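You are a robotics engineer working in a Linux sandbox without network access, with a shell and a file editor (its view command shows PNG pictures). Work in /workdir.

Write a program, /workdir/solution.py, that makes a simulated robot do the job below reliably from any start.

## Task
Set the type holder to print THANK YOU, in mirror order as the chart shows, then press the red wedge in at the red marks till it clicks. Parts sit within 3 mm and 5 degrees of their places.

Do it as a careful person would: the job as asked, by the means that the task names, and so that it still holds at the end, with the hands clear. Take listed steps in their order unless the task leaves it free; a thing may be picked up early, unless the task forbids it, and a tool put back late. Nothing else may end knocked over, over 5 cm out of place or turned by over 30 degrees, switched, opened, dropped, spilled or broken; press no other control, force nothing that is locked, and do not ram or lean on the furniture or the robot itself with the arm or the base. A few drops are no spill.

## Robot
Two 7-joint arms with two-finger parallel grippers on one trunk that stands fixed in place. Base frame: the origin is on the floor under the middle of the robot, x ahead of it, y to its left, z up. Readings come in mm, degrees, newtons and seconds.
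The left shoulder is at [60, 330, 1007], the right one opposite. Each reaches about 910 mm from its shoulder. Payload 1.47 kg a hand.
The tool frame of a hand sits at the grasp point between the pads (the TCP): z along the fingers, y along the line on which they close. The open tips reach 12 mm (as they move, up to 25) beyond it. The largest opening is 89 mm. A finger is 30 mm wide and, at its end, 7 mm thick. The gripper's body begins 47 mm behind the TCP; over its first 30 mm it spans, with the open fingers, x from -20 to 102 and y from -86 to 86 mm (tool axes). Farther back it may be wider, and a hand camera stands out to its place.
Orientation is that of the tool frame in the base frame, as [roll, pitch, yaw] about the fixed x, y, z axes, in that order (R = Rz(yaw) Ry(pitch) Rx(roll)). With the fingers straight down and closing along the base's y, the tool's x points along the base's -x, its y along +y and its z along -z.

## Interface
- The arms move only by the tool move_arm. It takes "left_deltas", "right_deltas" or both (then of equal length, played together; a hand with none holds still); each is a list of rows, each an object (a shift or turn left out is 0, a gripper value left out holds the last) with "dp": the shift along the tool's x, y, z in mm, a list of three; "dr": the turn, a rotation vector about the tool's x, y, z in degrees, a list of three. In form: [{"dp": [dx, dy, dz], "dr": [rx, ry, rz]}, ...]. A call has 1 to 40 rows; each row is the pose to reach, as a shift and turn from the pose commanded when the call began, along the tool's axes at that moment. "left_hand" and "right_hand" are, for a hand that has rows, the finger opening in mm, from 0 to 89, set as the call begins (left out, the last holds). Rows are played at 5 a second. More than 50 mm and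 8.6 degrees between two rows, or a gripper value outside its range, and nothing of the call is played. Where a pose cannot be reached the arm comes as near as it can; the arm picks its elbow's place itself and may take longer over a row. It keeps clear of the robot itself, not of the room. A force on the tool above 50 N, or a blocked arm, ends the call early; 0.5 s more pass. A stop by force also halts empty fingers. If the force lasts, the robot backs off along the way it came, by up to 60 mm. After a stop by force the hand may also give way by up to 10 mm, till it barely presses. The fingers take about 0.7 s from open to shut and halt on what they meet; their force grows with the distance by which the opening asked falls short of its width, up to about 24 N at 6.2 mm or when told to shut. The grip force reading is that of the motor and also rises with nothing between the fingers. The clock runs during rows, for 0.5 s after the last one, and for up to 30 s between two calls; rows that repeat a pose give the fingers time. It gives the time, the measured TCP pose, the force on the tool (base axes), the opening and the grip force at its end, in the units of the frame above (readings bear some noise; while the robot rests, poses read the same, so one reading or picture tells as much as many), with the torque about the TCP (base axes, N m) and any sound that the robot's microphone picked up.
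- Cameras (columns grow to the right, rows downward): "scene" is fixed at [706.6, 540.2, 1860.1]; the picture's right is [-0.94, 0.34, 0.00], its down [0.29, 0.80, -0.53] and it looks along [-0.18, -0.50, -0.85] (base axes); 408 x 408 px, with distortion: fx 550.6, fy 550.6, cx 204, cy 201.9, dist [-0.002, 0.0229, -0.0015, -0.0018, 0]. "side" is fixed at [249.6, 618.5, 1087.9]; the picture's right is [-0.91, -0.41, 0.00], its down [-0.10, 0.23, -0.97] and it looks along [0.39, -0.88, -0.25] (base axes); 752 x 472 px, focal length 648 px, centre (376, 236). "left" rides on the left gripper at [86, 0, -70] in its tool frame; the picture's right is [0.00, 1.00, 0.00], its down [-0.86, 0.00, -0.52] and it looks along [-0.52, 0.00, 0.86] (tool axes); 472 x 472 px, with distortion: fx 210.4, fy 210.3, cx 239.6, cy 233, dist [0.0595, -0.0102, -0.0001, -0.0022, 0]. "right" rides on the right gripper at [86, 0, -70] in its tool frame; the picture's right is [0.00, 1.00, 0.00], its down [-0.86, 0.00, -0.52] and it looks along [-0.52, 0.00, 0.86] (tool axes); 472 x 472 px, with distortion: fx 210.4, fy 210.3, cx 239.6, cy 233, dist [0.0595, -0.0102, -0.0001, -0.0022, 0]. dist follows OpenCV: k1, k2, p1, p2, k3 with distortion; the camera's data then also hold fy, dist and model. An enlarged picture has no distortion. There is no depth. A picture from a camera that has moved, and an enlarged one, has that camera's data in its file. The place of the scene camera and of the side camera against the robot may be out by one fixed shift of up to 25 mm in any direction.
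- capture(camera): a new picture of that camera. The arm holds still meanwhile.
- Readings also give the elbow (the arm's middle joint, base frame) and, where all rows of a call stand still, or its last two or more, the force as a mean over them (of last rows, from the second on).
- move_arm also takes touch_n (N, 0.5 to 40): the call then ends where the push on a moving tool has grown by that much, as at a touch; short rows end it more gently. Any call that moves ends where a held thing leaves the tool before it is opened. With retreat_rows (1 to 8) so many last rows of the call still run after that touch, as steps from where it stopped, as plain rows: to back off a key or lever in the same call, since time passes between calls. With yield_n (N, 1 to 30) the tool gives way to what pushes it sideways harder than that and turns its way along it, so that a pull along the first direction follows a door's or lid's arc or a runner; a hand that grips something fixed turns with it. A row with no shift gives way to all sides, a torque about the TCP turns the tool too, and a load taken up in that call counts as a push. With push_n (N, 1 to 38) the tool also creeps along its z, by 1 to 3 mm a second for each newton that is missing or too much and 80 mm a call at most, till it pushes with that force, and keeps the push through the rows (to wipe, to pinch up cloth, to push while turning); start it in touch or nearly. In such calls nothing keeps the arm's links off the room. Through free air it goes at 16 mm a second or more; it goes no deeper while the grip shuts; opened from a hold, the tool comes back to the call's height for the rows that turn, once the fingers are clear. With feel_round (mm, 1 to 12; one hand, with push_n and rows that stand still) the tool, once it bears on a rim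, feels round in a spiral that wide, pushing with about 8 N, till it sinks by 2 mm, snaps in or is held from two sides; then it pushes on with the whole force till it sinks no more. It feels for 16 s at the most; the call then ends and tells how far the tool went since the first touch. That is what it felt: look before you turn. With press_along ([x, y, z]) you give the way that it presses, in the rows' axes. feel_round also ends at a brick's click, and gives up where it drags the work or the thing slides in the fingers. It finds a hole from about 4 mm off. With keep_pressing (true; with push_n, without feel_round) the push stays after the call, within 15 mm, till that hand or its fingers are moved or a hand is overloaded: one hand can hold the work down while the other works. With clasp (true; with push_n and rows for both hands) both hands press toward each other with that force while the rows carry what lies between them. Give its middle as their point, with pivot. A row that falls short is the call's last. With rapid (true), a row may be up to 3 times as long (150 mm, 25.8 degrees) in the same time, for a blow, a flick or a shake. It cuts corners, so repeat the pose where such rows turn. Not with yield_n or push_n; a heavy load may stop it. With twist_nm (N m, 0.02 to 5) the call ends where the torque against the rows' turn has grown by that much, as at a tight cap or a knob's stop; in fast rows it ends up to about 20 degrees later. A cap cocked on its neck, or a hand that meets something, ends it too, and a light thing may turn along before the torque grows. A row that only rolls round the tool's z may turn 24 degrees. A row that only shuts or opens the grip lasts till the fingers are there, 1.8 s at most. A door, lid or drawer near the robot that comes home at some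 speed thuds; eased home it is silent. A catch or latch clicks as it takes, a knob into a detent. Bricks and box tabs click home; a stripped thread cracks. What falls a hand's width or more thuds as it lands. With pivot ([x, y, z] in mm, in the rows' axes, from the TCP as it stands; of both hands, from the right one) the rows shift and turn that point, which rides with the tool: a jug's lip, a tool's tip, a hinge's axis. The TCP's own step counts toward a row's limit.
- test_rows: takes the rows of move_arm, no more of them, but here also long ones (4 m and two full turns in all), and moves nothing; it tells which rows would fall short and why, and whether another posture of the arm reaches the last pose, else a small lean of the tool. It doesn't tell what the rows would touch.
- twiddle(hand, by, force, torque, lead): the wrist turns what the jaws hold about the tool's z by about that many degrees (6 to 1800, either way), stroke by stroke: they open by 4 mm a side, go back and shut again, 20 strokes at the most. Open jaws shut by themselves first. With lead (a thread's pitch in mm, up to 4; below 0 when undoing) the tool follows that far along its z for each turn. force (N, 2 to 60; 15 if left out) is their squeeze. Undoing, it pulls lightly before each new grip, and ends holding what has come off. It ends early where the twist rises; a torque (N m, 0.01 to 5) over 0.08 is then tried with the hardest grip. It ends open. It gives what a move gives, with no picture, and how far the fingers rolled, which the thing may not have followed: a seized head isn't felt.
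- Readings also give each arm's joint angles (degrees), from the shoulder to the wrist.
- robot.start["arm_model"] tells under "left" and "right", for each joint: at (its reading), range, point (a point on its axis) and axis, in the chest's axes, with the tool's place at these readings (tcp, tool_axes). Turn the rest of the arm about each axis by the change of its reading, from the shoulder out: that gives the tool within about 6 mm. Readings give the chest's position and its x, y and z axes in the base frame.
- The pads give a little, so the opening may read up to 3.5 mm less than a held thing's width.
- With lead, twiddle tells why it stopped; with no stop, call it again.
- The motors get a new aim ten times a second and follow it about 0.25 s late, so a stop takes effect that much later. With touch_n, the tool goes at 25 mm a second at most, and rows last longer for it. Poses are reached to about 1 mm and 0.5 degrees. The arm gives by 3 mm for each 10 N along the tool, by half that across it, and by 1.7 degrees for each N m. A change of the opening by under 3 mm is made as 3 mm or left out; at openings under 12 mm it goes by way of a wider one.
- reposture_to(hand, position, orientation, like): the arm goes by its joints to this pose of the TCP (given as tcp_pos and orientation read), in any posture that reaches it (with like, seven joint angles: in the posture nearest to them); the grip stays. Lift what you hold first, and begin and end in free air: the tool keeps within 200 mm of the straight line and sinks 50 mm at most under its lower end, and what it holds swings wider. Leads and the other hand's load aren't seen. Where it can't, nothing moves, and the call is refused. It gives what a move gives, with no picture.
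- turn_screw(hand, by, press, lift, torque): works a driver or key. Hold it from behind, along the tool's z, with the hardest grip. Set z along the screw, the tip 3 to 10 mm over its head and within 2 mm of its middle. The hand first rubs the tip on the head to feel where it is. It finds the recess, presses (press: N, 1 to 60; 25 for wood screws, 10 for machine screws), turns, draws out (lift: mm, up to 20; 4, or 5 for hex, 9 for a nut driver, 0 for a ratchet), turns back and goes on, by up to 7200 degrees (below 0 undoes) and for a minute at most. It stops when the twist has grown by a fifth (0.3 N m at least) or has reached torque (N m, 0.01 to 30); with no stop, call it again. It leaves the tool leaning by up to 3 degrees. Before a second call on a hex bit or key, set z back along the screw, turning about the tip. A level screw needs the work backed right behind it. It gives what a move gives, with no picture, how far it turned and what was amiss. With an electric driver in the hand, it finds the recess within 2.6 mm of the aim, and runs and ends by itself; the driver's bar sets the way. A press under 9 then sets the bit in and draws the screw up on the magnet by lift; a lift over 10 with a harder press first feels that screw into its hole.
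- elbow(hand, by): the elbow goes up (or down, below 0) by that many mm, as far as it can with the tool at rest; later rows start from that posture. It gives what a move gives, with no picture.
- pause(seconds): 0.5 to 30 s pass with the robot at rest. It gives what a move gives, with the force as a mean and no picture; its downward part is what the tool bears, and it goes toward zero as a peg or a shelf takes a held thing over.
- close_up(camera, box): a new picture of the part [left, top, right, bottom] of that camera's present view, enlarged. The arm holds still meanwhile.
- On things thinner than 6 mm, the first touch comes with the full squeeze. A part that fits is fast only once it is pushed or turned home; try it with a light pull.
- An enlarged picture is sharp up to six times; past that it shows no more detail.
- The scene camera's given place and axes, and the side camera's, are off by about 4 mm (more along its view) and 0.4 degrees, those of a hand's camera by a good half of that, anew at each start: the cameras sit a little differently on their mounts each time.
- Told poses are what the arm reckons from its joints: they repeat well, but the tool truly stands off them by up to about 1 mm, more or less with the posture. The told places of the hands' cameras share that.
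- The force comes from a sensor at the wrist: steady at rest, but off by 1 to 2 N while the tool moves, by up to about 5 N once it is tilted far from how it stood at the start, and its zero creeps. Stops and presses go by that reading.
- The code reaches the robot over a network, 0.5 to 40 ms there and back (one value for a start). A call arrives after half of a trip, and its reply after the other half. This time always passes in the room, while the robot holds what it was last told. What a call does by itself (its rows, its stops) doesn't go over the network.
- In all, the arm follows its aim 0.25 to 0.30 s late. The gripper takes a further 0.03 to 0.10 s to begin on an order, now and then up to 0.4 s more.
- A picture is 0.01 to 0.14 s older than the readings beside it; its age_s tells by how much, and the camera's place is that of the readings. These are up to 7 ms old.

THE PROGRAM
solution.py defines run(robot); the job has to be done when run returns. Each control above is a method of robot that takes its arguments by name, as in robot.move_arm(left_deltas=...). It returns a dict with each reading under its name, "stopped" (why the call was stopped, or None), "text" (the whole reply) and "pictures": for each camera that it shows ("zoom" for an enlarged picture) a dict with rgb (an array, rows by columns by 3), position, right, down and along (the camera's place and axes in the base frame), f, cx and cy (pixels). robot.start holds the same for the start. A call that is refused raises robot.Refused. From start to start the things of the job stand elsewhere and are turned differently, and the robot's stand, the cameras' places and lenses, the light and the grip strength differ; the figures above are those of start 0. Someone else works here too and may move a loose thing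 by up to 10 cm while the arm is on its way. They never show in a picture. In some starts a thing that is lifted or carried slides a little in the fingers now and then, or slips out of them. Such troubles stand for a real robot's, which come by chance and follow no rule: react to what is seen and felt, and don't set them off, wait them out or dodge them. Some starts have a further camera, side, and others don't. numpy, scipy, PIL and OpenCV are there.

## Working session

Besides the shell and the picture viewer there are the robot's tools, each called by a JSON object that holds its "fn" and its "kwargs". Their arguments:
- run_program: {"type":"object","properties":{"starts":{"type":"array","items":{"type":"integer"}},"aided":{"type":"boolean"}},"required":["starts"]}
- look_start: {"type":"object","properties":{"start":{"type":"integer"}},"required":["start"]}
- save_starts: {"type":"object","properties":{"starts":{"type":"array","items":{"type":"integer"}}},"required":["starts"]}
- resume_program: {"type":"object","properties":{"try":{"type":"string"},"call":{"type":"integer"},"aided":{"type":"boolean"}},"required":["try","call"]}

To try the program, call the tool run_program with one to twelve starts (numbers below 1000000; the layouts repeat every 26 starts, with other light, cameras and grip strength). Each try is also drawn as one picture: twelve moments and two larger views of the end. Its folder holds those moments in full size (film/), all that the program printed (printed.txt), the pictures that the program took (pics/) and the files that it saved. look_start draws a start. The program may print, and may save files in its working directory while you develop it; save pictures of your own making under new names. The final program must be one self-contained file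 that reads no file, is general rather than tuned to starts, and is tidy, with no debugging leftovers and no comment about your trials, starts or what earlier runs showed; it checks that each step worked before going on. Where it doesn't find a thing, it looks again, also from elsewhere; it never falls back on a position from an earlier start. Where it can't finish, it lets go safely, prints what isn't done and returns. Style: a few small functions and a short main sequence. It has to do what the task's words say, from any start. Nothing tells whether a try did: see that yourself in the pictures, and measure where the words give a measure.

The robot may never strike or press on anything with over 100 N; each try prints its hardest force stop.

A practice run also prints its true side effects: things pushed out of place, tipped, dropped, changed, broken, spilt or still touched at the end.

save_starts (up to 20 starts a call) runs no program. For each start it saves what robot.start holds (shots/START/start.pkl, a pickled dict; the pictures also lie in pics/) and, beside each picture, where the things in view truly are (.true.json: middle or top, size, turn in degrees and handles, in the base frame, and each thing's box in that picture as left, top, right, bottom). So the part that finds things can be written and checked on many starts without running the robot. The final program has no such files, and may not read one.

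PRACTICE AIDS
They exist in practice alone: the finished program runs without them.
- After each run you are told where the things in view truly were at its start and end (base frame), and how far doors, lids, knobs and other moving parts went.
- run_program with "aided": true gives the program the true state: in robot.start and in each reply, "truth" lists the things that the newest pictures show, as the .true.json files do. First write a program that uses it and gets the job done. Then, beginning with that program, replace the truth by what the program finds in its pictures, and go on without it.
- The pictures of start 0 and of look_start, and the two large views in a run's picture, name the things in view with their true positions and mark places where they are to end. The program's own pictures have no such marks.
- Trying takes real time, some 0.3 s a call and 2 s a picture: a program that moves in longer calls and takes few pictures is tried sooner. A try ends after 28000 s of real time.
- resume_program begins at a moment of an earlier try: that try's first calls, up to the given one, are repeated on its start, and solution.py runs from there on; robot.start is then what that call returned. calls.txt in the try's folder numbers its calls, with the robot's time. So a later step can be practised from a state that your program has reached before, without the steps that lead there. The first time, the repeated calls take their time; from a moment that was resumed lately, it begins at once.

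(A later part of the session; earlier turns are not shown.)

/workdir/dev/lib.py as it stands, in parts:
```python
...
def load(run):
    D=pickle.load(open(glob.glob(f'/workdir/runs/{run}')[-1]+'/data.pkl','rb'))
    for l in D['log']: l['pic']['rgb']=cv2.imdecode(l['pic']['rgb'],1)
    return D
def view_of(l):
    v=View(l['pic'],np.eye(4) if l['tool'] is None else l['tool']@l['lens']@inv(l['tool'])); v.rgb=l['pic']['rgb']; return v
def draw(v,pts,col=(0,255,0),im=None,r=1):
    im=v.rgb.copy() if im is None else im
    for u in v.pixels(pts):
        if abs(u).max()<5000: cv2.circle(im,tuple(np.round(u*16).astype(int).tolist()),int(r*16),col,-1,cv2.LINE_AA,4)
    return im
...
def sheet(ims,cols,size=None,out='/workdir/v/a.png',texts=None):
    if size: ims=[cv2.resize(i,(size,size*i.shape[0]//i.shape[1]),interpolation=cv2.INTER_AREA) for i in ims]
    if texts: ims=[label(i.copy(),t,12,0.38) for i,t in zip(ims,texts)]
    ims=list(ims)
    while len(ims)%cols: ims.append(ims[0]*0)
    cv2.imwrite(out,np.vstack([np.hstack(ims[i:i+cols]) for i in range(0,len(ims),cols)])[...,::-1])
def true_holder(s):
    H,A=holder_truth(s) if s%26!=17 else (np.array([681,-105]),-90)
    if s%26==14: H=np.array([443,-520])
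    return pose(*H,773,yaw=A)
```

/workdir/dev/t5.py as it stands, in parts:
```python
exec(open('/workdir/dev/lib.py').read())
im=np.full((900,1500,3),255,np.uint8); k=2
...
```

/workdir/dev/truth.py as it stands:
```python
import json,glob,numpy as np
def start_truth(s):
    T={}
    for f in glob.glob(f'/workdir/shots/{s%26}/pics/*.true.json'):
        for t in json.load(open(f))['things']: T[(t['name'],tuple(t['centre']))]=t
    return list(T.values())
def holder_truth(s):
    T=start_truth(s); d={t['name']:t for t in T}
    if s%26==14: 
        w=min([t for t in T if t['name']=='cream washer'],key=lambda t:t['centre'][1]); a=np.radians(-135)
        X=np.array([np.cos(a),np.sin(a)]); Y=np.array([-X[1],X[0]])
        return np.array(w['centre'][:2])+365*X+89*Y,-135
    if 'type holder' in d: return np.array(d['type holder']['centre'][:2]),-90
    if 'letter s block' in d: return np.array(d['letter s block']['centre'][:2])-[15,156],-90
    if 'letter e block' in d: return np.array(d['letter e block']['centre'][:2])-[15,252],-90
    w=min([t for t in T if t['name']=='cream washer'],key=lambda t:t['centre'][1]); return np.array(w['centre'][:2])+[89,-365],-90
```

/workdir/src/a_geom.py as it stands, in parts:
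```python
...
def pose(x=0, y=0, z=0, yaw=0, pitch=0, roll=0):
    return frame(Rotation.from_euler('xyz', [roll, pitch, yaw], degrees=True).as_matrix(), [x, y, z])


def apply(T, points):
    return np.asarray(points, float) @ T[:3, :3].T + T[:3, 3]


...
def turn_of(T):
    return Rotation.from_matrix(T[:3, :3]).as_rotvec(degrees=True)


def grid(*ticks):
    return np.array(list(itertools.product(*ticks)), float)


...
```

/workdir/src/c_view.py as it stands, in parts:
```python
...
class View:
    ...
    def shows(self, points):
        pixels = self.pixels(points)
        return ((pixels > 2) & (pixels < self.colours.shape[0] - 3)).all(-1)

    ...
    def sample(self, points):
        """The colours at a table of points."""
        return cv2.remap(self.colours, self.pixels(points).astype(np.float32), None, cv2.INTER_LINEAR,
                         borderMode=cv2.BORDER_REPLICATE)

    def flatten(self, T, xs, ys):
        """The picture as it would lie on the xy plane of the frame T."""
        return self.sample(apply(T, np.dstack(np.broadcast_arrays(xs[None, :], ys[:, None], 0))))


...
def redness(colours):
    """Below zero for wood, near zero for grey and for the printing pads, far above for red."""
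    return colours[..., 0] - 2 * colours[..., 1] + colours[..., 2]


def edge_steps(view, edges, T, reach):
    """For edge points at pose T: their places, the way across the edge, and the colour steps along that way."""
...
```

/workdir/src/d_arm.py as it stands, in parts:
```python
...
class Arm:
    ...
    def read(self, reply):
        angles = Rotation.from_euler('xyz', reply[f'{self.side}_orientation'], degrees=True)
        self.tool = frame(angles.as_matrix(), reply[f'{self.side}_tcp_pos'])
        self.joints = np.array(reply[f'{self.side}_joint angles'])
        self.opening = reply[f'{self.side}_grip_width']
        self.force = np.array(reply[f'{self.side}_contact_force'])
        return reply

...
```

{"fn": "run_program", "kwargs": {"starts": [43,58,85,117,144,160,197,224,252,283], "aided": true}}

```text
start 43: the program crashed; ended at 16 s after 8 calls; force stops 0; side effects: none; picture: runs/011_start43/film.png
truly, at the start (base frame, mm): flower block middle [714.0, -435.0, 753.0], turned 114.0 degrees; letter u block middle [800.0, 58.0, 762.0], turned 10.0 degrees; letter o block middle [737.0, -359.0, 762.0], turned 40.0 degrees; letter y block middle [633.0, -122.0, 762.0], turned -89.0 degrees; heart block middle [619.0, 18.0, 762.0], turned -92.0 degrees; letter k block middle [568.0, 33.0, 753.0], turned 136.0 degrees; letter n block middle [575.0, -244.0, 753.0], turned -109.0 degrees; letter a block middle [873.0, 50.0, 748.0], turned 153.0 degrees; letter h block middle [636.0, -270.0, 762.0], turned 16.0 degrees; letter t block middle [567.0, 128.0, 753.0], turned 29.0 degrees; flower block middle [581.0, -79.0, 753.0], turned -180.0 degrees; red wedge middle [608.0, -164.0, 755.0], turned -174.0 degrees; letter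 s block middle [696.0, 51.0, 762.0], turned -90.0 degrees; letter e block middle [696.0, 147.0, 762.0], turned -90.0 degrees; type holder middle [681.0, -105.0, 761.0], turned -90.0 degrees; cream washer middle [592.0, 260.0, 758.0], turned -90.0 degrees
truly, at the end (base frame, mm): flower block middle [714.0, -435.0, 753.0], turned 114.0 degrees; letter u block middle [800.0, 58.0, 762.0], turned 10.0 degrees; letter o block middle [737.0, -359.0, 762.0], turned 40.0 degrees; letter y block middle [633.0, -122.0, 762.0], turned -89.0 degrees; heart block middle [619.0, 18.0, 762.0], turned -92.0 degrees; letter k block middle [568.0, 33.0, 753.0], turned 136.0 degrees; letter n block middle [575.0, -244.0, 753.0], turned -109.0 degrees; letter a block middle [873.0, 50.0, 748.0], turned 153.0 degrees; letter h block middle [636.0, -270.0, 762.0], turned 16.0 degrees; letter t block middle [567.0, 128.0, 753.0], turned 29.0 degrees; flower block middle [581.0, -79.0, 753.0], turned -180.0 degrees; red wedge middle [608.0, -164.0, 755.0], turned -174.0 degrees; spacer strip middle [578.0, 449.0, 758.0], turned -90.0 degrees; cream washer middle [592.0, 320.0, 758.0], turned -90.0 degrees; cream washer middle [592.0, 260.0, 758.0], turned -90.0 degrees; spacer strip middle [622.0, 449.0, 758.0], turned -90.0 degrees
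right True [ 0.08 -0.9   0.24] [-0.04 -0.    0.07]
left True [-0.44 -0.4  -3.65] [-0.08  0.    0.13]
Traceback (most recent call last):
  File "solution.py", line 434, in run
    R.travel(H@pose(0,-50,170,yaw=90)@DOWNWARD); R.glide(R.aim)
    ~~~~~~~~^^^^^^^^^^^^^^^^^^^^^^^^^^^^^^^^^^^
  File "solution.py", line 354, in travel
    for a, b in itertools.pairwise(self.route(goal, load)):
                                   ~~~~~~~~~~^^^^^^^^^^^^
  File "solution.py", line 349, in route
    raise Trouble('there is no free way to a pose')
<run_path>.Trouble: there is no free way to a pose

start 58: the program ran to its end; ended at 68 s after 87 calls; force stops 0; side effects: none; picture: runs/011_start58/film.png
truly, at the start (base frame, mm): flower block middle [788.0, -282.0, 762.0], turned -116.0 degrees; letter u block middle [582.0, -100.0, 753.0], turned -119.0 degrees; letter o block middle [563.0, -164.0, 753.0], turned -120.0 degrees; letter y block middle [572.0, 151.0, 753.0], turned 42.0 degrees; heart block middle [707.0, -314.0, 762.0], turned -169.0 degrees; letter k block middle [762.0, 198.0, 748.0], turned -14.0 degrees; letter n block middle [582.0, -303.0, 748.0], turned -61.0 degrees; letter a block middle [837.0, 120.0, 762.0], turned -176.0 degrees; letter h block middle [600.0, -416.0, 753.0], turned -60.0 degrees; letter t block middle [575.0, -1.0, 753.0], turned -54.0 degrees; flower block middle [675.0, -433.0, 753.0], turned 43.0 degrees; red wedge middle [571.0, -208.0, 746.0], turned -31.0 degrees; cream washer middle [592.0, 260.0, 758.0], turned -90.0 degrees; cream washer middle [592.0, 320.0, 758.0], turned -90.0 degrees; letter e block middle [696.0, 147.0, 762.0], turned -90.0 degrees; letter s block middle [696.0, 51.0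, 762.0], turned -90.0 degrees
truly, at the end (base frame, mm): flower block middle [788.0, -282.0, 762.0], turned -116.0 degrees; letter u block middle [582.0, -100.0, 753.0], turned -119.0 degrees; letter o block middle [563.0, -164.0, 753.0], turned -120.0 degrees; letter y block middle [572.0, 151.0, 753.0], turned 42.0 degrees; heart block middle [707.0, -314.0, 762.0], turned -169.0 degrees; letter k block middle [762.0, 198.0, 748.0], turned -14.0 degrees; letter n block middle [582.0, -303.0, 748.0], turned -61.0 degrees; letter a block middle [837.0, 120.0, 762.0], turned -176.0 degrees; letter h block middle [600.0, -416.0, 753.0], turned -60.0 degrees; letter t block middle [575.0, -1.0, 753.0], turned -54.0 degrees; flower block middle [675.0, -433.0, 753.0], turned 43.0 degrees; red wedge middle [571.0, -208.0, 746.0], turned -31.0 degrees; spacer strip middle [578.0, 449.0, 758.0], turned -90.0 degrees; cream washer middle [592.0, 320.0, 758.0], turned -90.0 degrees; cream washer middle [592.0, 260.0, 758.0], turned -90.0 degrees; spacer strip middle [622.0, 449.0, 758.0], turned -90.0 degrees
right True [-1.98  1.01  1.93] [-0.11  0.    0.18]
left True [-1.36  1.58 -0.5 ] [ 0.08 -0.   -0.14]
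[(200, 70, 0), (20, 70, 0), (-220, 40, 0), (-170, 70, 90)]

start 85: the program ran to its end; ended at 81 s after 109 calls; force stops 0; side effects: none; picture: runs/011_start85/film.png
truly, at the start (base frame, mm): flower block middle [585.0, -433.0, 762.0], turned 162.0 degrees; letter u block middle [526.0, -180.0, 751.0], turned -120.0 degrees; letter o block middle [841.0, -365.0, 753.0], turned 91.0 degrees; letter y block middle [765.0, 65.0, 762.0], turned -34.0 degrees; heart block middle [523.0, -126.0, 753.0], turned 164.0 degrees; letter k block middle [607.0, 68.0, 762.0], turned 89.0 degrees; letter n block middle [761.0, -321.0, 762.0], turned -93.0 degrees; letter a block middle [515.0, 86.0, 753.0], turned 14.0 degrees; letter h block middle [526.0, -435.0, 753.0], turned 121.0 degrees; letter t block middle [540.0, 44.0, 753.0], turned -84.0 degrees; flower block middle [720.0, -394.0, 762.0], turned -16.0 degrees; red wedge middle [731.0, -355.0, 755.0], turned 135.0 degrees; cream washer middle [542.0, 210.0, 758.0], turned -90.0 degrees; type holder middle [631.0, -155.0, 761.0], turned -90.0 degrees; letter s block middle [646.0, 1.0, 762.0], turned -90.0 degrees; letter e block middle [646.0, 97.0, 762.0], turned -90.0 degrees
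truly, at the end (base frame, mm): flower block middle [585.0, -433.0, 762.0], turned 162.0 degrees; letter u block middle [526.0, -180.0, 751.0], turned -120.0 degrees; letter o block middle [841.0, -365.0, 753.0], turned 91.0 degrees; letter y block middle [765.0, 65.0, 762.0], turned -34.0 degrees; heart block middle [523.0, -126.0, 753.0], turned 164.0 degrees; letter k block middle [607.0, 68.0, 762.0], turned 89.0 degrees; letter n block middle [761.0, -321.0, 762.0], turned -93.0 degrees; letter a block middle [515.0, 86.0, 753.0], turned 14.0 degrees; letter h block middle [526.0, -435.0, 753.0], turned 121.0 degrees; letter t block middle [540.0, 44.0, 753.0], turned -84.0 degrees; flower block middle [720.0, -394.0, 762.0], turned -16.0 degrees; red wedge middle [731.0, -355.0, 755.0], turned 135.0 degrees; spacer strip middle [528.0, 399.0, 758.0], turned -90.0 degrees; spacer strip middle [572.0, 399.0, 758.0], turned -90.0 degrees; cream washer middle [542.0, 270.0, 758.0], turned -90.0 degrees; spacer strip middle [528.0, 551.0, 758.0], turned -90.0 degrees
right True [ 1.85 -0.02 -4.64] [-0.03  0.    0.05]
left True [ 0.67  0.53 -1.04] [ 0.09 -0.   -0.14]
[(-170, 70, 90)]

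start 117: the program ran to its end; ended at 86 s after 115 calls; force stops 0; side effects: none; picture: runs/011_start117/film.png
truly, at the start (base frame, mm): flower block middle [656.0, -434.0, 753.0], turned -18.0 degrees; letter u block middle [808.0, 198.0, 753.0], turned -125.0 degrees; letter o block middle [529.0, -381.0, 753.0], turned 105.0 degrees; letter y block middle [527.0, -194.0, 753.0], turned -103.0 degrees; heart block middle [694.0, -312.0, 762.0], turned 171.0 degrees; letter k block middle [761.0, 82.0, 762.0], turned -107.0 degrees; letter n block middle [520.0, -330.0, 753.0], turned 65.0 degrees; letter a block middle [536.0, 38.0, 753.0], turned -136.0 degrees; letter h block middle [516.0, -259.0, 753.0], turned 20.0 degrees; letter t block middle [520.0, 129.0, 753.0], turned -110.0 degrees; flower block middle [699.0, -439.0, 753.0], turned -115.0 degrees; red wedge middle [610.0, -309.0, 755.0], turned -55.0 degrees; letter s block middle [646.0, 51.0, 762.0], turned -90.0 degrees; type holder middle [631.0, -105.0, 761.0], turned -90.0 degrees; letter e block middle [646.0, 147.0, 762.0], turned -90.0 degrees; letter r block middle [701.0, 51.0, 762.0], turned -90.0 degrees
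truly, at the end (base frame, mm): flower block middle [656.0, -434.0, 753.0], turned -18.0 degrees; letter u block middle [808.0, 198.0, 753.0], turned -125.0 degrees; letter o block middle [529.0, -381.0, 753.0], turned 105.0 degrees; letter y block middle [527.0, -194.0, 753.0], turned -103.0 degrees; heart block middle [694.0, -312.0, 762.0], turned 171.0 degrees; letter k block middle [761.0, 82.0, 762.0], turned -107.0 degrees; letter n block middle [520.0, -330.0, 753.0], turned 65.0 degrees; letter a block middle [536.0, 38.0, 753.0], turned -136.0 degrees; letter h block middle [516.0, -259.0, 753.0], turned 20.0 degrees; letter t block middle [520.0, 129.0, 753.0], turned -110.0 degrees; flower block middle [699.0, -439.0, 753.0], turned -115.0 degrees; red wedge middle [610.0, -309.0, 755.0], turned -55.0 degrees; spacer strip middle [528.0, 449.0, 758.0], turned -90.0 degrees; cream washer middle [542.0, 320.0, 758.0], turned -90.0 degrees; cream washer middle [542.0, 260.0, 758.0], turned -90.0 degrees; spacer strip middle [572.0, 449.0, 758.0], turned -90.0 degrees
right True [ 0.17  1.31 -1.46] [-0.08 -0.    0.13]
left True [ 0.51 -1.27 -1.6 ] [-0.12 -0.    0.19]
[(-170, 70, 90)]

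start 144: the program ran to its end; ended at 79 s after 127 calls; force stops 0; side effects: none; picture: runs/011_start144/film.png
truly, at the start (base frame, mm): flower block middle [288.0, -510.0, 753.0], turned 125.0 degrees; letter u block middle [579.0, -361.0, 762.0], turned 18.0 degrees; letter o block middle [393.0, -761.0, 762.0], turned 30.0 degrees; letter y block middle [528.0, -303.0, 753.0], turned -26.0 degrees; heart block middle [266.0, -652.0, 762.0], turned 60.0 degrees; letter k block middle [371.0, -495.0, 762.0], turned -154.0 degrees; letter n block middle [388.0, -437.0, 748.0], turned 125.0 degrees; letter a block middle [648.0, -459.0, 762.0], turned -149.0 degrees; letter h block middle [348.0, -785.0, 762.0], turned 0.0 degrees; letter t block middle [426.0, -400.0, 753.0], turned 61.0 degrees; flower block middle [216.0, -653.0, 762.0], turned -20.0 degrees; red wedge middle [328.0, -479.0, 746.0], turned 161.0 degrees; type holder middle [443.0, -520.0, 761.0], turned -135.0 degrees; cream washer middle [638.0, -199.0, 758.0], turned -135.0 degrees; cream washer middle [680.0, -157.0, 758.0], turned -135.0 degrees; type board middle [475.0, -552.0, 747.0], turned -135.0 degrees
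truly, at the end (base frame, mm): flower block middle [288.0, -510.0, 753.0], turned 125.0 degrees; letter u block middle [579.0, -361.0, 762.0], turned 18.0 degrees; letter o block middle [393.0, -761.0, 762.0], turned 30.0 degrees; letter y block middle [528.0, -303.0, 753.0], turned -26.0 degrees; heart block middle [266.0, -652.0, 762.0], turned 60.0 degrees; letter k block middle [371.0, -495.0, 762.0], turned -154.0 degrees; letter n block middle [388.0, -437.0, 748.0], turned 125.0 degrees; letter a block middle [648.0, -459.0, 762.0], turned -149.0 degrees; letter h block middle [348.0, -785.0, 762.0], turned 0.0 degrees; letter t block middle [426.0, -400.0, 753.0], turned 61.0 degrees; flower block middle [216.0, -653.0, 762.0], turned -20.0 degrees; red wedge middle [328.0, -479.0, 746.0], turned 161.0 degrees; letter s block middle [564.0, -421.0, 762.0], turned -135.0 degrees; type holder middle [443.0, -520.0, 761.0], turned -135.0 degrees; letter e block middle [632.0, -353.0, 762.0], turned -135.0 degrees; cream washer middle [638.0, -199.0, 758.0], turned -135.0 degrees
right False [ 4.6  -3.87 -7.03] [ 0.01 -0.   -0.02]
left True [-0.85 -2.73  3.33] [ 0.04 -0.   -0.07]
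[]

start 160: the program ran to its end; ended at 80 s after 115 calls; force stops 0; side effects: none; picture: runs/011_start160/film.png
truly, at the start (base frame, mm): flower block middle [523.0, -302.0, 753.0], turned 12.0 degrees; letter u block middle [519.0, -206.0, 753.0], turned 15.0 degrees; letter o block middle [694.0, -414.0, 753.0], turned 160.0 degrees; letter y block middle [638.0, 86.0, 762.0], turned -72.0 degrees; heart block middle [544.0, -437.0, 753.0], turned -167.0 degrees; letter k block middle [710.0, 135.0, 762.0], turned -90.0 degrees; letter n block middle [687.0, -200.0, 762.0], turned -107.0 degrees; letter a block middle [577.0, 84.0, 762.0], turned -178.0 degrees; letter h block middle [559.0, -286.0, 762.0], turned -175.0 degrees; letter t block middle [779.0, 70.0, 762.0], turned 113.0 degrees; flower block middle [634.0, -430.0, 753.0], turned -101.0 degrees; red wedge middle [561.0, -158.0, 755.0], turned -174.0 degrees; cream washer middle [542.0, 260.0, 758.0], turned -90.0 degrees; letter e block middle [646.0, 147.0, 762.0], turned -90.0 degrees; cream washer middle [542.0, 320.0, 758.0], turned -90.0 degrees; letter s block middle [646.0, 51.0, 762.0], turned -90.0 degrees
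truly, at the end (base frame, mm): flower block middle [523.0, -302.0, 753.0], turned 12.0 degrees; letter u block middle [519.0, -206.0, 753.0], turned 15.0 degrees; letter o block middle [694.0, -414.0, 753.0], turned 160.0 degrees; letter y block middle [638.0, 86.0, 762.0], turned -72.0 degrees; heart block middle [544.0, -437.0, 753.0], turned -167.0 degrees; letter k block middle [710.0, 135.0, 762.0], turned -90.0 degrees; letter n block middle [687.0, -200.0, 762.0], turned -107.0 degrees; letter a block middle [577.0, 84.0, 762.0], turned -178.0 degrees; letter h block middle [559.0, -286.0, 762.0], turned -175.0 degrees; letter t block middle [779.0, 70.0, 762.0], turned 113.0 degrees; flower block middle [634.0, -430.0, 753.0], turned -101.0 degrees; red wedge middle [561.0, -158.0, 755.0], turned -174.0 degrees; spacer strip middle [528.0, 449.0, 758.0], turned -90.0 degrees; cream washer middle [542.0, 320.0, 758.0], turned -90.0 degrees; cream washer middle [542.0, 260.0, 758.0], turned -90.0 degrees; spacer strip middle [572.0, 449.0, 758.0], turned -90.0 degrees
right True [-2.48 -1.14 -3.75] [ 0.   -0.   -0.01]
left True [-1.56 -0.54  0.1 ] [ 0.01 -0.   -0.01]
[(-170, 70, 90)]

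start 197: the program ran to its end; ended at 74 s after 101 calls; force stops 0; side effects: none; picture: runs/011_start197/film.png
truly, at the start (base frame, mm): flower block middle [607.0, -463.0, 762.0], turned 158.0 degrees; letter u block middle [533.0, -359.0, 748.0], turned -137.0 degrees; letter o block middle [517.0, -244.0, 753.0], turned 80.0 degrees; letter y block middle [515.0, 18.0, 753.0], turned -97.0 degrees; heart block middle [663.0, -471.0, 762.0], turned -127.0 degrees; letter k block middle [678.0, -224.0, 762.0], turned 77.0 degrees; letter n block middle [509.0, -296.0, 753.0], turned -2.0 degrees; letter a block middle [772.0, -50.0, 762.0], turned -143.0 degrees; letter h block middle [680.0, -290.0, 762.0], turned -49.0 degrees; letter t block middle [575.0, 98.0, 754.0], turned 7.0 degrees; flower block middle [520.0, -486.0, 753.0], turned -144.0 degrees; red wedge middle [716.0, -449.0, 755.0], turned -109.0 degrees; cream washer middle [542.0, 160.0, 758.0], turned -90.0 degrees; letter e block middle [646.0, 47.0, 762.0], turned -90.0 degrees; cream washer middle [542.0, 220.0, 758.0], turned -90.0 degrees; yellow page middle [626.0, 189.0, 760.0], turned -90.0 degrees
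truly, at the end (base frame, mm): flower block middle [607.0, -463.0, 762.0], turned 158.0 degrees; letter u block middle [533.0, -359.0, 748.0], turned -137.0 degrees; letter o block middle [517.0, -244.0, 753.0], turned 80.0 degrees; letter y block middle [515.0, 18.0, 753.0], turned -97.0 degrees; heart block middle [663.0, -471.0, 762.0], turned -127.0 degrees; letter k block middle [678.0, -224.0, 762.0], turned 77.0 degrees; letter n block middle [509.0, -296.0, 753.0], turned -2.0 degrees; letter a block middle [772.0, -50.0, 762.0], turned -143.0 degrees; letter h block middle [680.0, -290.0, 762.0], turned -49.0 degrees; letter t block middle [575.0, 98.0, 754.0], turned 7.0 degrees; flower block middle [520.0, -486.0, 753.0], turned -144.0 degrees; red wedge middle [716.0, -449.0, 755.0], turned -109.0 degrees; spacer strip middle [528.0, 349.0, 758.0], turned -90.0 degrees; spacer strip middle [528.0, 501.0, 758.0], turned -90.0 degrees; spacer strip middle [572.0, 349.0, 758.0], turned -90.0 degrees; spacer strip middle [572.0, 501.0, 758.0], turned -90.0 degrees
right True [-0.4   0.69 -0.16] [-0.03  0.    0.06]
left True [-0.64 -1.65  1.78] [ 0.05 -0.   -0.09]
[(-220, 40, 0), (-170, 70, 90)]

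start 224: the program ran to its end; ended at 61 s after 87 calls; force stops 0; side effects: none; picture: runs/011_start224/film.png
truly, at the start (base frame, mm): flower block middle [574.0, -3.0, 748.0], turned 51.0 degrees; letter u block middle [731.0, -213.0, 762.0], turned -62.0 degrees; letter o block middle [624.0, -219.0, 762.0], turned 47.0 degrees; letter y block middle [573.0, 91.0, 753.0], turned -30.0 degrees; heart block middle [678.0, -378.0, 762.0], turned 77.0 degrees; letter k block middle [632.0, 201.0, 755.0], turned -22.0 degrees; letter n block middle [715.0, -281.0, 762.0], turned -70.0 degrees; letter a block middle [552.0, -64.0, 753.0], turned 75.0 degrees; letter h block middle [671.0, -427.0, 753.0], turned -69.0 degrees; letter t block middle [719.0, 107.0, 762.0], turned 83.0 degrees; flower block middle [610.0, -431.0, 753.0], turned 123.0 degrees; red wedge middle [557.0, -183.0, 746.0], turned -44.0 degrees; cream washer middle [592.0, 260.0, 758.0], turned -90.0 degrees; cream washer middle [592.0, 320.0, 758.0], turned -90.0 degrees; letter e block middle [696.0, 147.0, 762.0], turned -90.0 degrees; yellow page middle [676.0, 289.0, 760.0], turned -90.0 degrees
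truly, at the end (base frame, mm): flower block middle [574.0, -3.0, 748.0], turned 51.0 degrees; letter u block middle [731.0, -213.0, 762.0], turned -62.0 degrees; letter o block middle [624.0, -219.0, 762.0], turned 47.0 degrees; letter y block middle [573.0, 91.0, 753.0], turned -30.0 degrees; heart block middle [678.0, -378.0, 762.0], turned 77.0 degrees; letter k block middle [632.0, 201.0, 755.0], turned -22.0 degrees; letter n block middle [715.0, -281.0, 762.0], turned -70.0 degrees; letter a block middle [552.0, -64.0, 753.0], turned 75.0 degrees; letter h block middle [671.0, -427.0, 753.0], turned -69.0 degrees; letter t block middle [719.0, 107.0, 762.0], turned 83.0 degrees; flower block middle [610.0, -431.0, 753.0], turned 123.0 degrees; red wedge middle [557.0, -183.0, 746.0], turned -44.0 degrees; spacer strip middle [578.0, 449.0, 758.0], turned -90.0 degrees; cream washer middle [592.0, 320.0, 758.0], turned -90.0 degrees; cream washer middle [592.0, 260.0, 758.0], turned -90.0 degrees; spacer strip middle [622.0, 449.0, 758.0], turned -90.0 degrees
right True [-0.98  0.47 -1.54] [-0.16 -0.    0.26]
left True [ 0.08  1.33 -0.2 ] [-0.03 -0.    0.05]
[(200, 70, 0), (20, 70, 0), (-220, 40, 0), (-170, 70, 90)]

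start 252: the program ran to its end; ended at 62 s after 88 calls; force stops 0; side effects: none; picture: runs/011_start252/film.png
truly, at the start (base frame, mm): flower block middle [609.0, -101.0, 762.0], turned -119.0 degrees; letter u block middle [678.0, 150.0, 748.0], turned 100.0 degrees; letter o block middle [570.0, -415.0, 753.0], turned 34.0 degrees; letter y block middle [573.0, -25.0, 753.0], turned 43.0 degrees; heart block middle [579.0, -223.0, 753.0], turned 140.0 degrees; letter k block middle [571.0, 82.0, 753.0], turned 80.0 degrees; letter n block middle [577.0, -351.0, 753.0], turned -103.0 degrees; letter a block middle [620.0, -52.0, 762.0], turned 76.0 degrees; letter h block middle [680.0, -377.0, 762.0], turned 14.0 degrees; letter t block middle [777.0, 121.0, 762.0], turned -109.0 degrees; flower block middle [730.0, -387.0, 762.0], turned 138.0 degrees; red wedge middle [713.0, -431.0, 755.0], turned -111.0 degrees; type holder middle [681.0, -155.0, 761.0], turned -90.0 degrees; cream washer middle [592.0, 210.0, 758.0], turned -90.0 degrees; type board middle [726.0, -155.0, 747.0], turned -90.0 degrees; cream washer middle [592.0, 270.0, 758.0], turned -90.0 degrees
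truly, at the end (base frame, mm): flower block middle [609.0, -101.0, 762.0], turned -119.0 degrees; letter u block middle [678.0, 150.0, 748.0], turned 100.0 degrees; letter o block middle [570.0, -415.0, 753.0], turned 34.0 degrees; letter y block middle [573.0, -25.0, 753.0], turned 43.0 degrees; heart block middle [579.0, -223.0, 753.0], turned 140.0 degrees; letter k block middle [571.0, 82.0, 753.0], turned 80.0 degrees; letter n block middle [577.0, -351.0, 753.0], turned -103.0 degrees; letter a block middle [620.0, -52.0, 762.0], turned 76.0 degrees; letter h block middle [680.0, -377.0, 762.0], turned 14.0 degrees; letter t block middle [777.0, 121.0, 762.0], turned -109.0 degrees; flower block middle [730.0, -387.0, 762.0], turned 138.0 degrees; red wedge middle [713.0, -431.0, 755.0], turned -111.0 degrees; spacer strip middle [578.0, 399.0, 758.0], turned -90.0 degrees; cream washer middle [592.0, 270.0, 758.0], turned -90.0 degrees; spacer strip middle [622.0, 399.0, 758.0], turned -90.0 degrees; spacer strip middle [578.0, 551.0, 758.0], turned -90.0 degrees
right True [-3.19  1.56 -2.57] [ 0.03 -0.   -0.05]
left True [ 2.84 -0.99 -5.11] [-0.03  0.    0.05]
[(200, 70, 0), (20, 70, 0), (-220, 40, 0), (-170, 70, 90)]

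start 283: the program ran to its end; ended at 64 s after 89 calls; force stops 0; side effects: none; picture: runs/011_start283/film.png
truly, at the start (base frame, mm): flower block middle [612.0, -410.0, 762.0], turned -61.0 degrees; letter u block middle [731.0, -244.0, 762.0], turned 59.0 degrees; letter o block middle [627.0, -270.0, 762.0], turned 131.0 degrees; letter y block middle [574.0, -57.0, 753.0], turned 110.0 degrees; heart block middle [606.0, -218.0, 762.0], turned -98.0 degrees; letter k block middle [626.0, -34.0, 762.0], turned -27.0 degrees; letter n block middle [734.0, -467.0, 751.0], turned 151.0 degrees; letter a block middle [627.0, -108.0, 762.0], turned 138.0 degrees; letter h block middle [807.0, -366.0, 762.0], turned -15.0 degrees; letter t block middle [576.0, 36.0, 753.0], turned -124.0 degrees; flower block middle [614.0, -149.0, 762.0], turned 57.0 degrees; red wedge middle [708.0, -364.0, 755.0], turned 104.0 degrees; cream washer middle [592.0, 210.0, 758.0], turned -90.0 degrees; letter s block middle [696.0, 1.0, 762.0], turned -90.0 degrees; letter e block middle [696.0, 97.0, 762.0], turned -90.0 degrees; cream washer middle [592.0, 270.0, 758.0], turned -90.0 degrees
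truly, at the end (base frame, mm): flower block middle [612.0, -410.0, 762.0], turned -61.0 degrees; letter u block middle [731.0, -244.0, 762.0], turned 59.0 degrees; letter o block middle [627.0, -270.0, 762.0], turned 131.0 degrees; letter y block middle [574.0, -57.0, 753.0], turned 110.0 degrees; heart block middle [606.0, -218.0, 762.0], turned -98.0 degrees; letter k block middle [626.0, -34.0, 762.0], turned -27.0 degrees; letter n block middle [734.0, -467.0, 751.0], turned 151.0 degrees; letter a block middle [627.0, -108.0, 762.0], turned 138.0 degrees; letter h block middle [807.0, -366.0, 762.0], turned -15.0 degrees; letter t block middle [576.0, 36.0, 753.0], turned -124.0 degrees; flower block middle [614.0, -149.0, 762.0], turned 57.0 degrees; red wedge middle [708.0, -364.0, 755.0], turned 104.0 degrees; spacer strip middle [578.0, 399.0, 758.0], turned -90.0 degrees; cream washer middle [592.0, 270.0, 758.0], turned -90.0 degrees; spacer strip middle [622.0, 399.0, 758.0], turned -90.0 degrees; cream washer middle [592.0, 210.0, 758.0], turned -90.0 degrees
right True [-0.55 -1.56 -4.74] [-0.03 -0.    0.04]
left True [0.76 2.64 0.58] [-0.09 -0.    0.14]
[(200, 70, 0), (20, 70, 0), (-220, 40, 0), (-170, 70, 90)]
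```

```bash
cd /workdir && cat > dev/t6.py <<'E'
exec(open('/workdir/dev/lib.py').read())
ims=[];tx=[]
for s in (58,85,117,144,160,197,224,252,283):
    D=load(f'011_start{s}')
    for l in D['log']:
        if l['tag']=='cal':
            l2=[k for k in D['log'] if k['side']==l['side']][-1]; l['lens']=l2['lens']
            v=view_of(l); inner=30
            marks = np.array([(point * (1, side, 1), way) for side in (-1, 1) for start, end, way in (
            ((15, inner + 7.4, 4), (15, inner + 7.4, 16), (0, 0, 1)),
            ((15, inner + 3, 18.9), (15, inner + 6.5, 18.9), (0, 1, 0))) for point in np.linspace(start, end, 12)])
            P,ac,off,st=edge_steps(v,marks,l['tool'],0.6); g=off[st.argmax(1)].reshape(4,12).mean(1)
            ims.append(draw(v,P)[130:330]); tx.append(f"{s} {l['side']} {g}")
sheet(ims,4,None,'v/a.png',tx)
E
python3 dev/t6.py
```

```text
(no output)
```

View /workdir/v/a.png

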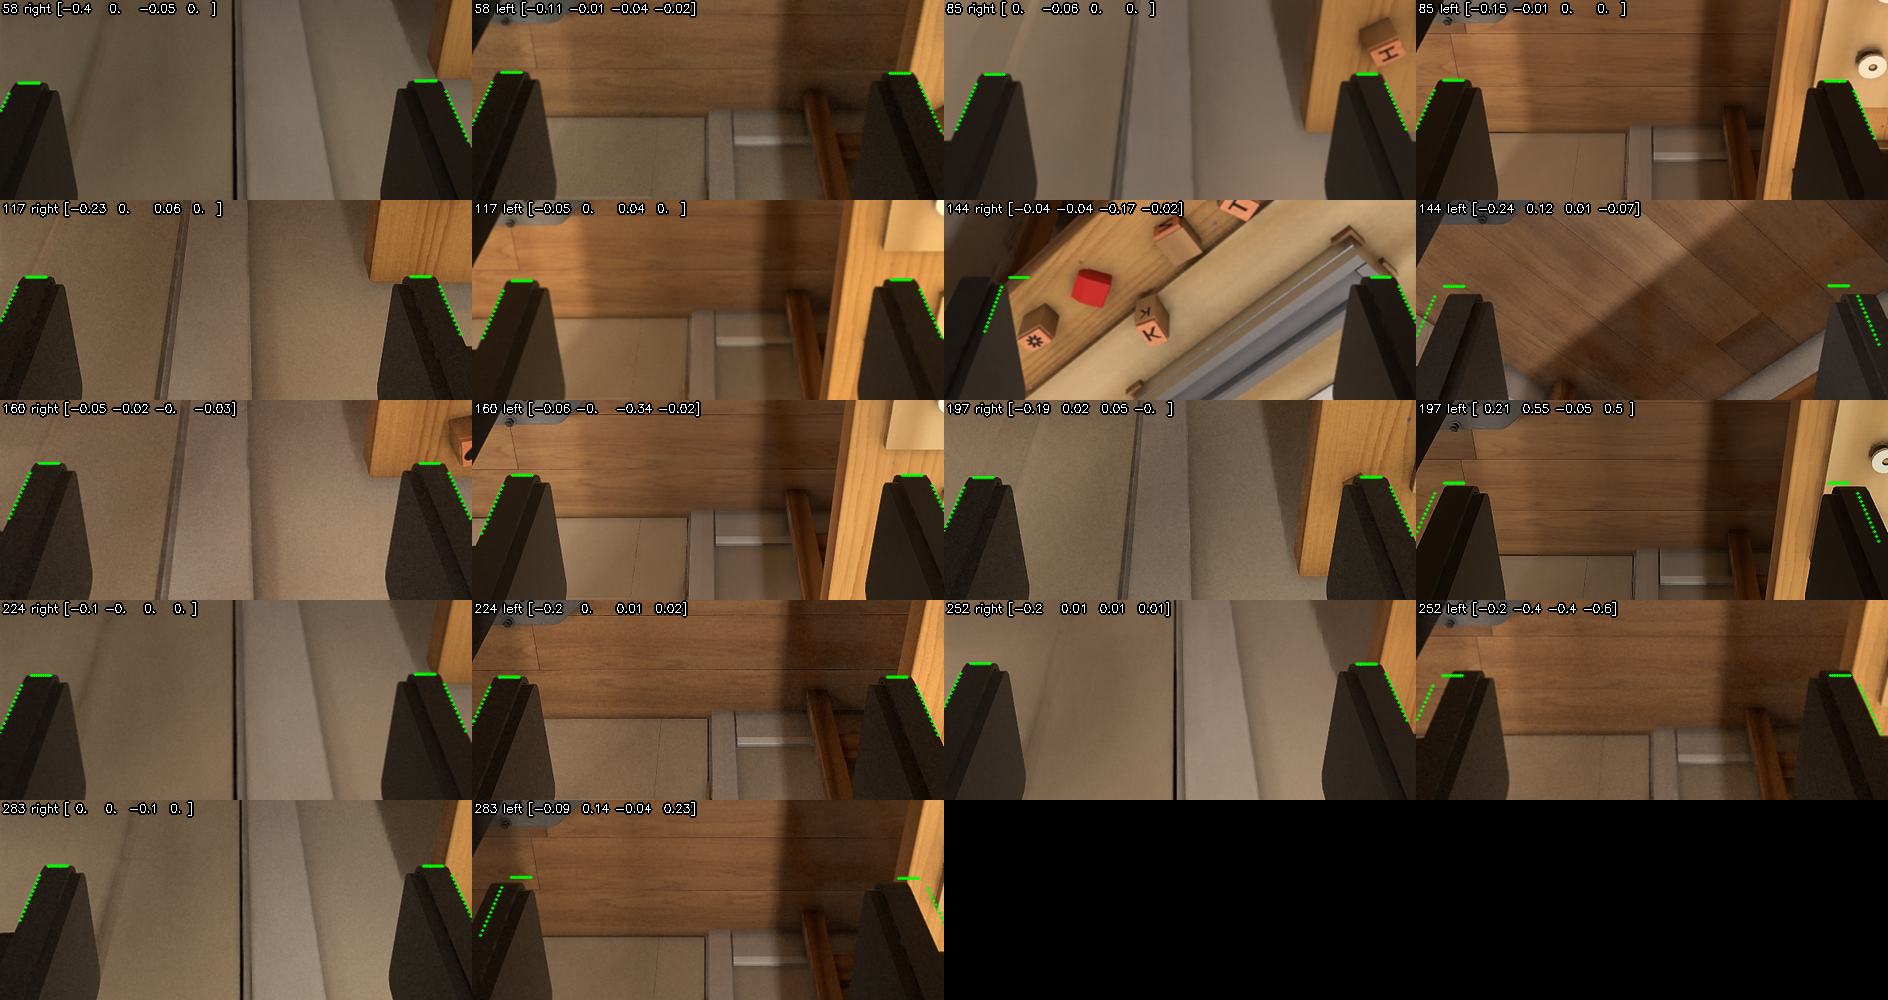

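```bash
cd /workdir && cat >> dev/lib.py <<'E'
STARTS=(58,85,117,144,160,197,224,252,283)
def true_pose(s,name,c):
    t=min([t for t in start_truth(s) if t['name']==name],key=lambda t:norm(np.subtract(t['centre'],c)))
    return t,pose(*t['centre'][:2],t['foot_top_z'][0]+13.5,yaw=t['yaw'])
E
cat > dev/t7.py <<'E'
exec(open('/workdir/dev/lib.py').read())
from scipy.optimize import minimize
ims=[]
for s in STARTS:
    D=load(f'011_start{s}'); H=D['H']; print(s,'holder err',(H-true_holder(s))[:3,3],turn_of(inv(true_holder(s))@H)[2].round(2),end=' ')
    pad=[];side=[];tab=[];brd=[]
    for l in D['log']:
        if l['side']!='right': continue
        v=view_of(l)
        if l['tag']=='close' and 'block' in l['name'][0]:
            t,T=true_pose(s,*l['name'])
            if t['tilt']: continue
            c=v.flatten(T@pose(z=13.5),np.linspace(-5,5,20),np.linspace(-8,8,30)).reshape(-1,3); c=c[c[:,0]>np.percentile(c[:,0],60)]
            pad.append(np.median(c,0))
        if l['tag']=='tile':
            for out,z,xs,ys in ((tab,-33,(-280,350),(-135,-85)),(brd,-24,(120,270),(-60,150))):
                P=apply(H,grid(np.linspace(*xs,60),np.linspace(*ys,20),[z])); P=P[v.shows(P)]
                if len(P)>100: out.append(np.median(v.sample(P[None])[0],0))
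    for n,a in (('pad',pad),('tab',tab),('brd',brd)):
        a=np.array(a); print(n,'red',np.percentile(redness(a),(5,95)),'rg',np.percentile(a[:,0]-a[:,1],(5,95)),end=' ')
    print()
    C=[l for l in D['log'] if l['tag']=='close' and 'block' in l['name'][0] and true_pose(s,*l['name'])[0]['tilt']]
    ims+=[l['pic']['rgb'][86:386,86:386] for l in C]
sheet(ims[:50],10,180)
E
python3 dev/t7.py
```

```text
58 holder err [0.51 0.38 0.44] 0.24 pad red [0.02 0.07] rg [0.47 0.54] tab red [-0.21 -0.15] rg [0.35 0.39] brd red [-0.21 -0.19] rg [0.23 0.23] 
85 holder err [-0.1   0.31 -0.27] -0.11 Traceback (most recent call last):
  File "/workdir/dev/t7.py", line 11, in <module>
    t,T=true_pose(s,*l['name'])
        ~~~~~~~~~^^^^^^^^^^^^^^
  File "<string>", line 30, in true_pose
ValueError: min() iterable argument is empty
```

View /workdir/v/a.png

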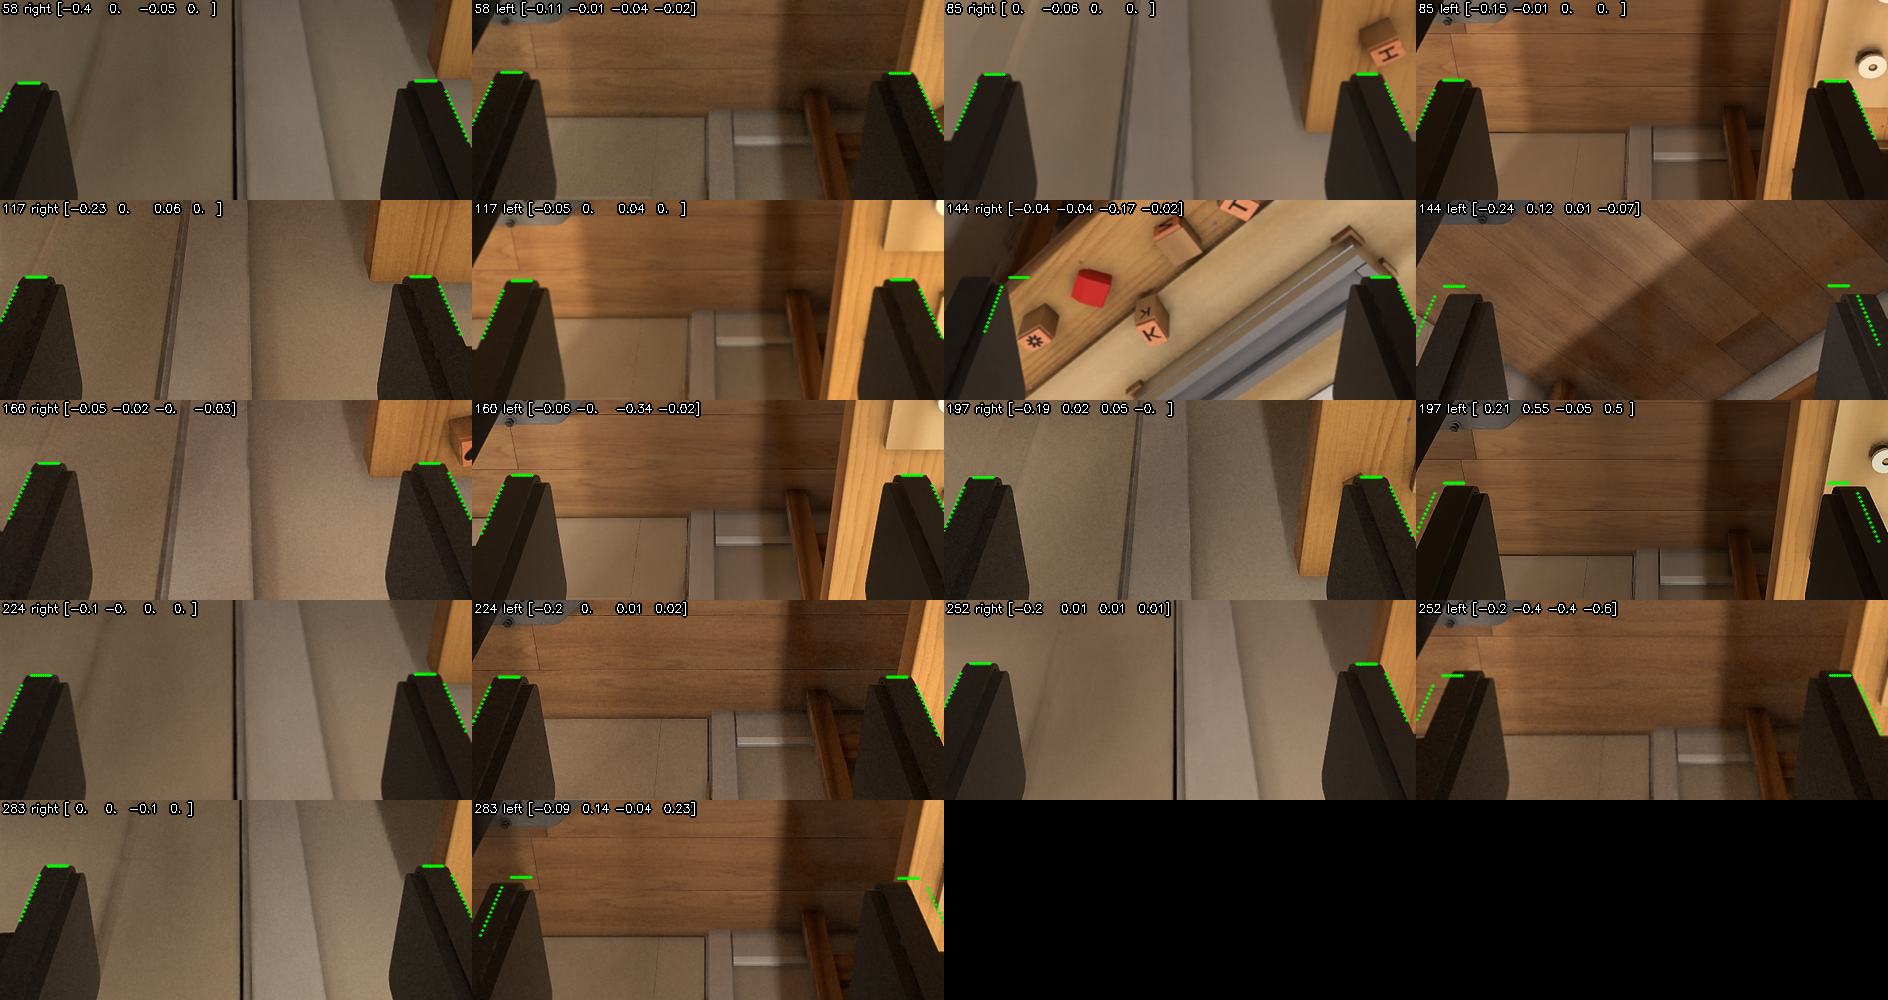

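```bash
cd /workdir && cat >> dev/lib.py <<'E'
def things(D):
    return {(t['name'],tuple(t['centre'])):t for l in D['log'] for t in (l['truth'] or []) if 'block' in t['name'] or 'wedge' in t['name']}
def true_pose(D,key):
    t=things(D)[key]
    return t,pose(*t['centre'][:2],t['foot_top_z'][0]+13.5,yaw=t['yaw'])
E
sed -i "s/true_pose(s,\*l\['name'\])/true_pose(D,l['name'])/g" dev/t7.py; python3 dev/t7.py
```

```text
58 holder err [0.51 0.38 0.44] 0.24 pad red [0.02 0.07] rg [0.47 0.54] tab red [-0.21 -0.15] rg [0.35 0.39] brd red [-0.21 -0.19] rg [0.23 0.23] 
85 holder err [-0.1   0.31 -0.27] -0.11 pad red [-0.    0.13] rg [0.39 0.54] tab red [-0.19 -0.13] rg [0.34 0.37] brd red [-0.16 -0.09] rg [0.22 0.27] 
117 holder err [ 0.31 -0.87  0.2 ] -0.13 pad red [0.01 0.07] rg [0.48 0.58] tab red [-0.23 -0.18] rg [0.36 0.4 ] brd red [-0.21 -0.19] rg [0.25 0.28] 
144 holder err [ 3.61 -4.66  3.93] -0.5 pad red [-0.    0.13] rg [0.34 0.5 ] tab red [-0.16 -0.11] rg [0.31 0.34] brd red [-0.14 -0.11] rg [0.21 0.22] 
160 holder err [0.08 0.41 0.55] 0.28 pad red [0.04 0.09] rg [0.43 0.58] tab red [-0.21 -0.17] rg [0.36 0.39] brd red [-0.18 -0.15] rg [0.26 0.27] 
197 holder err [-0.09 -1.77 -0.82] -0.17 pad red [0.   0.06] rg [0.42 0.55] tab red [-0.25 -0.2 ] rg [0.34 0.36] brd red [-0.21 -0.19] rg [0.23 0.25] 
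224 holder err [ 0.21 -0.23  1.65] -0.16 pad red [0.04 0.1 ] rg [0.48 0.58] tab red [-0.21 -0.17] rg [0.36 0.38] brd red [-0.19 -0.17] rg [0.25 0.26] 
252 holder err [-0.28 -0.41  0.46] -0.17 pad red [0.02 0.08] rg [0.43 0.55] tab red [-0.21 -0.17] rg [0.36 0.39] brd red [-0.18 -0.17] rg [0.25 0.26] 
283 holder err [-0.15  0.42  2.1 ] -0.07 pad red [-0.06  0.04] rg [0.3  0.52] tab red [-0.24 -0.21] rg [0.33 0.36] brd red [-0.2  -0.18] rg [0.24 0.24] 
```

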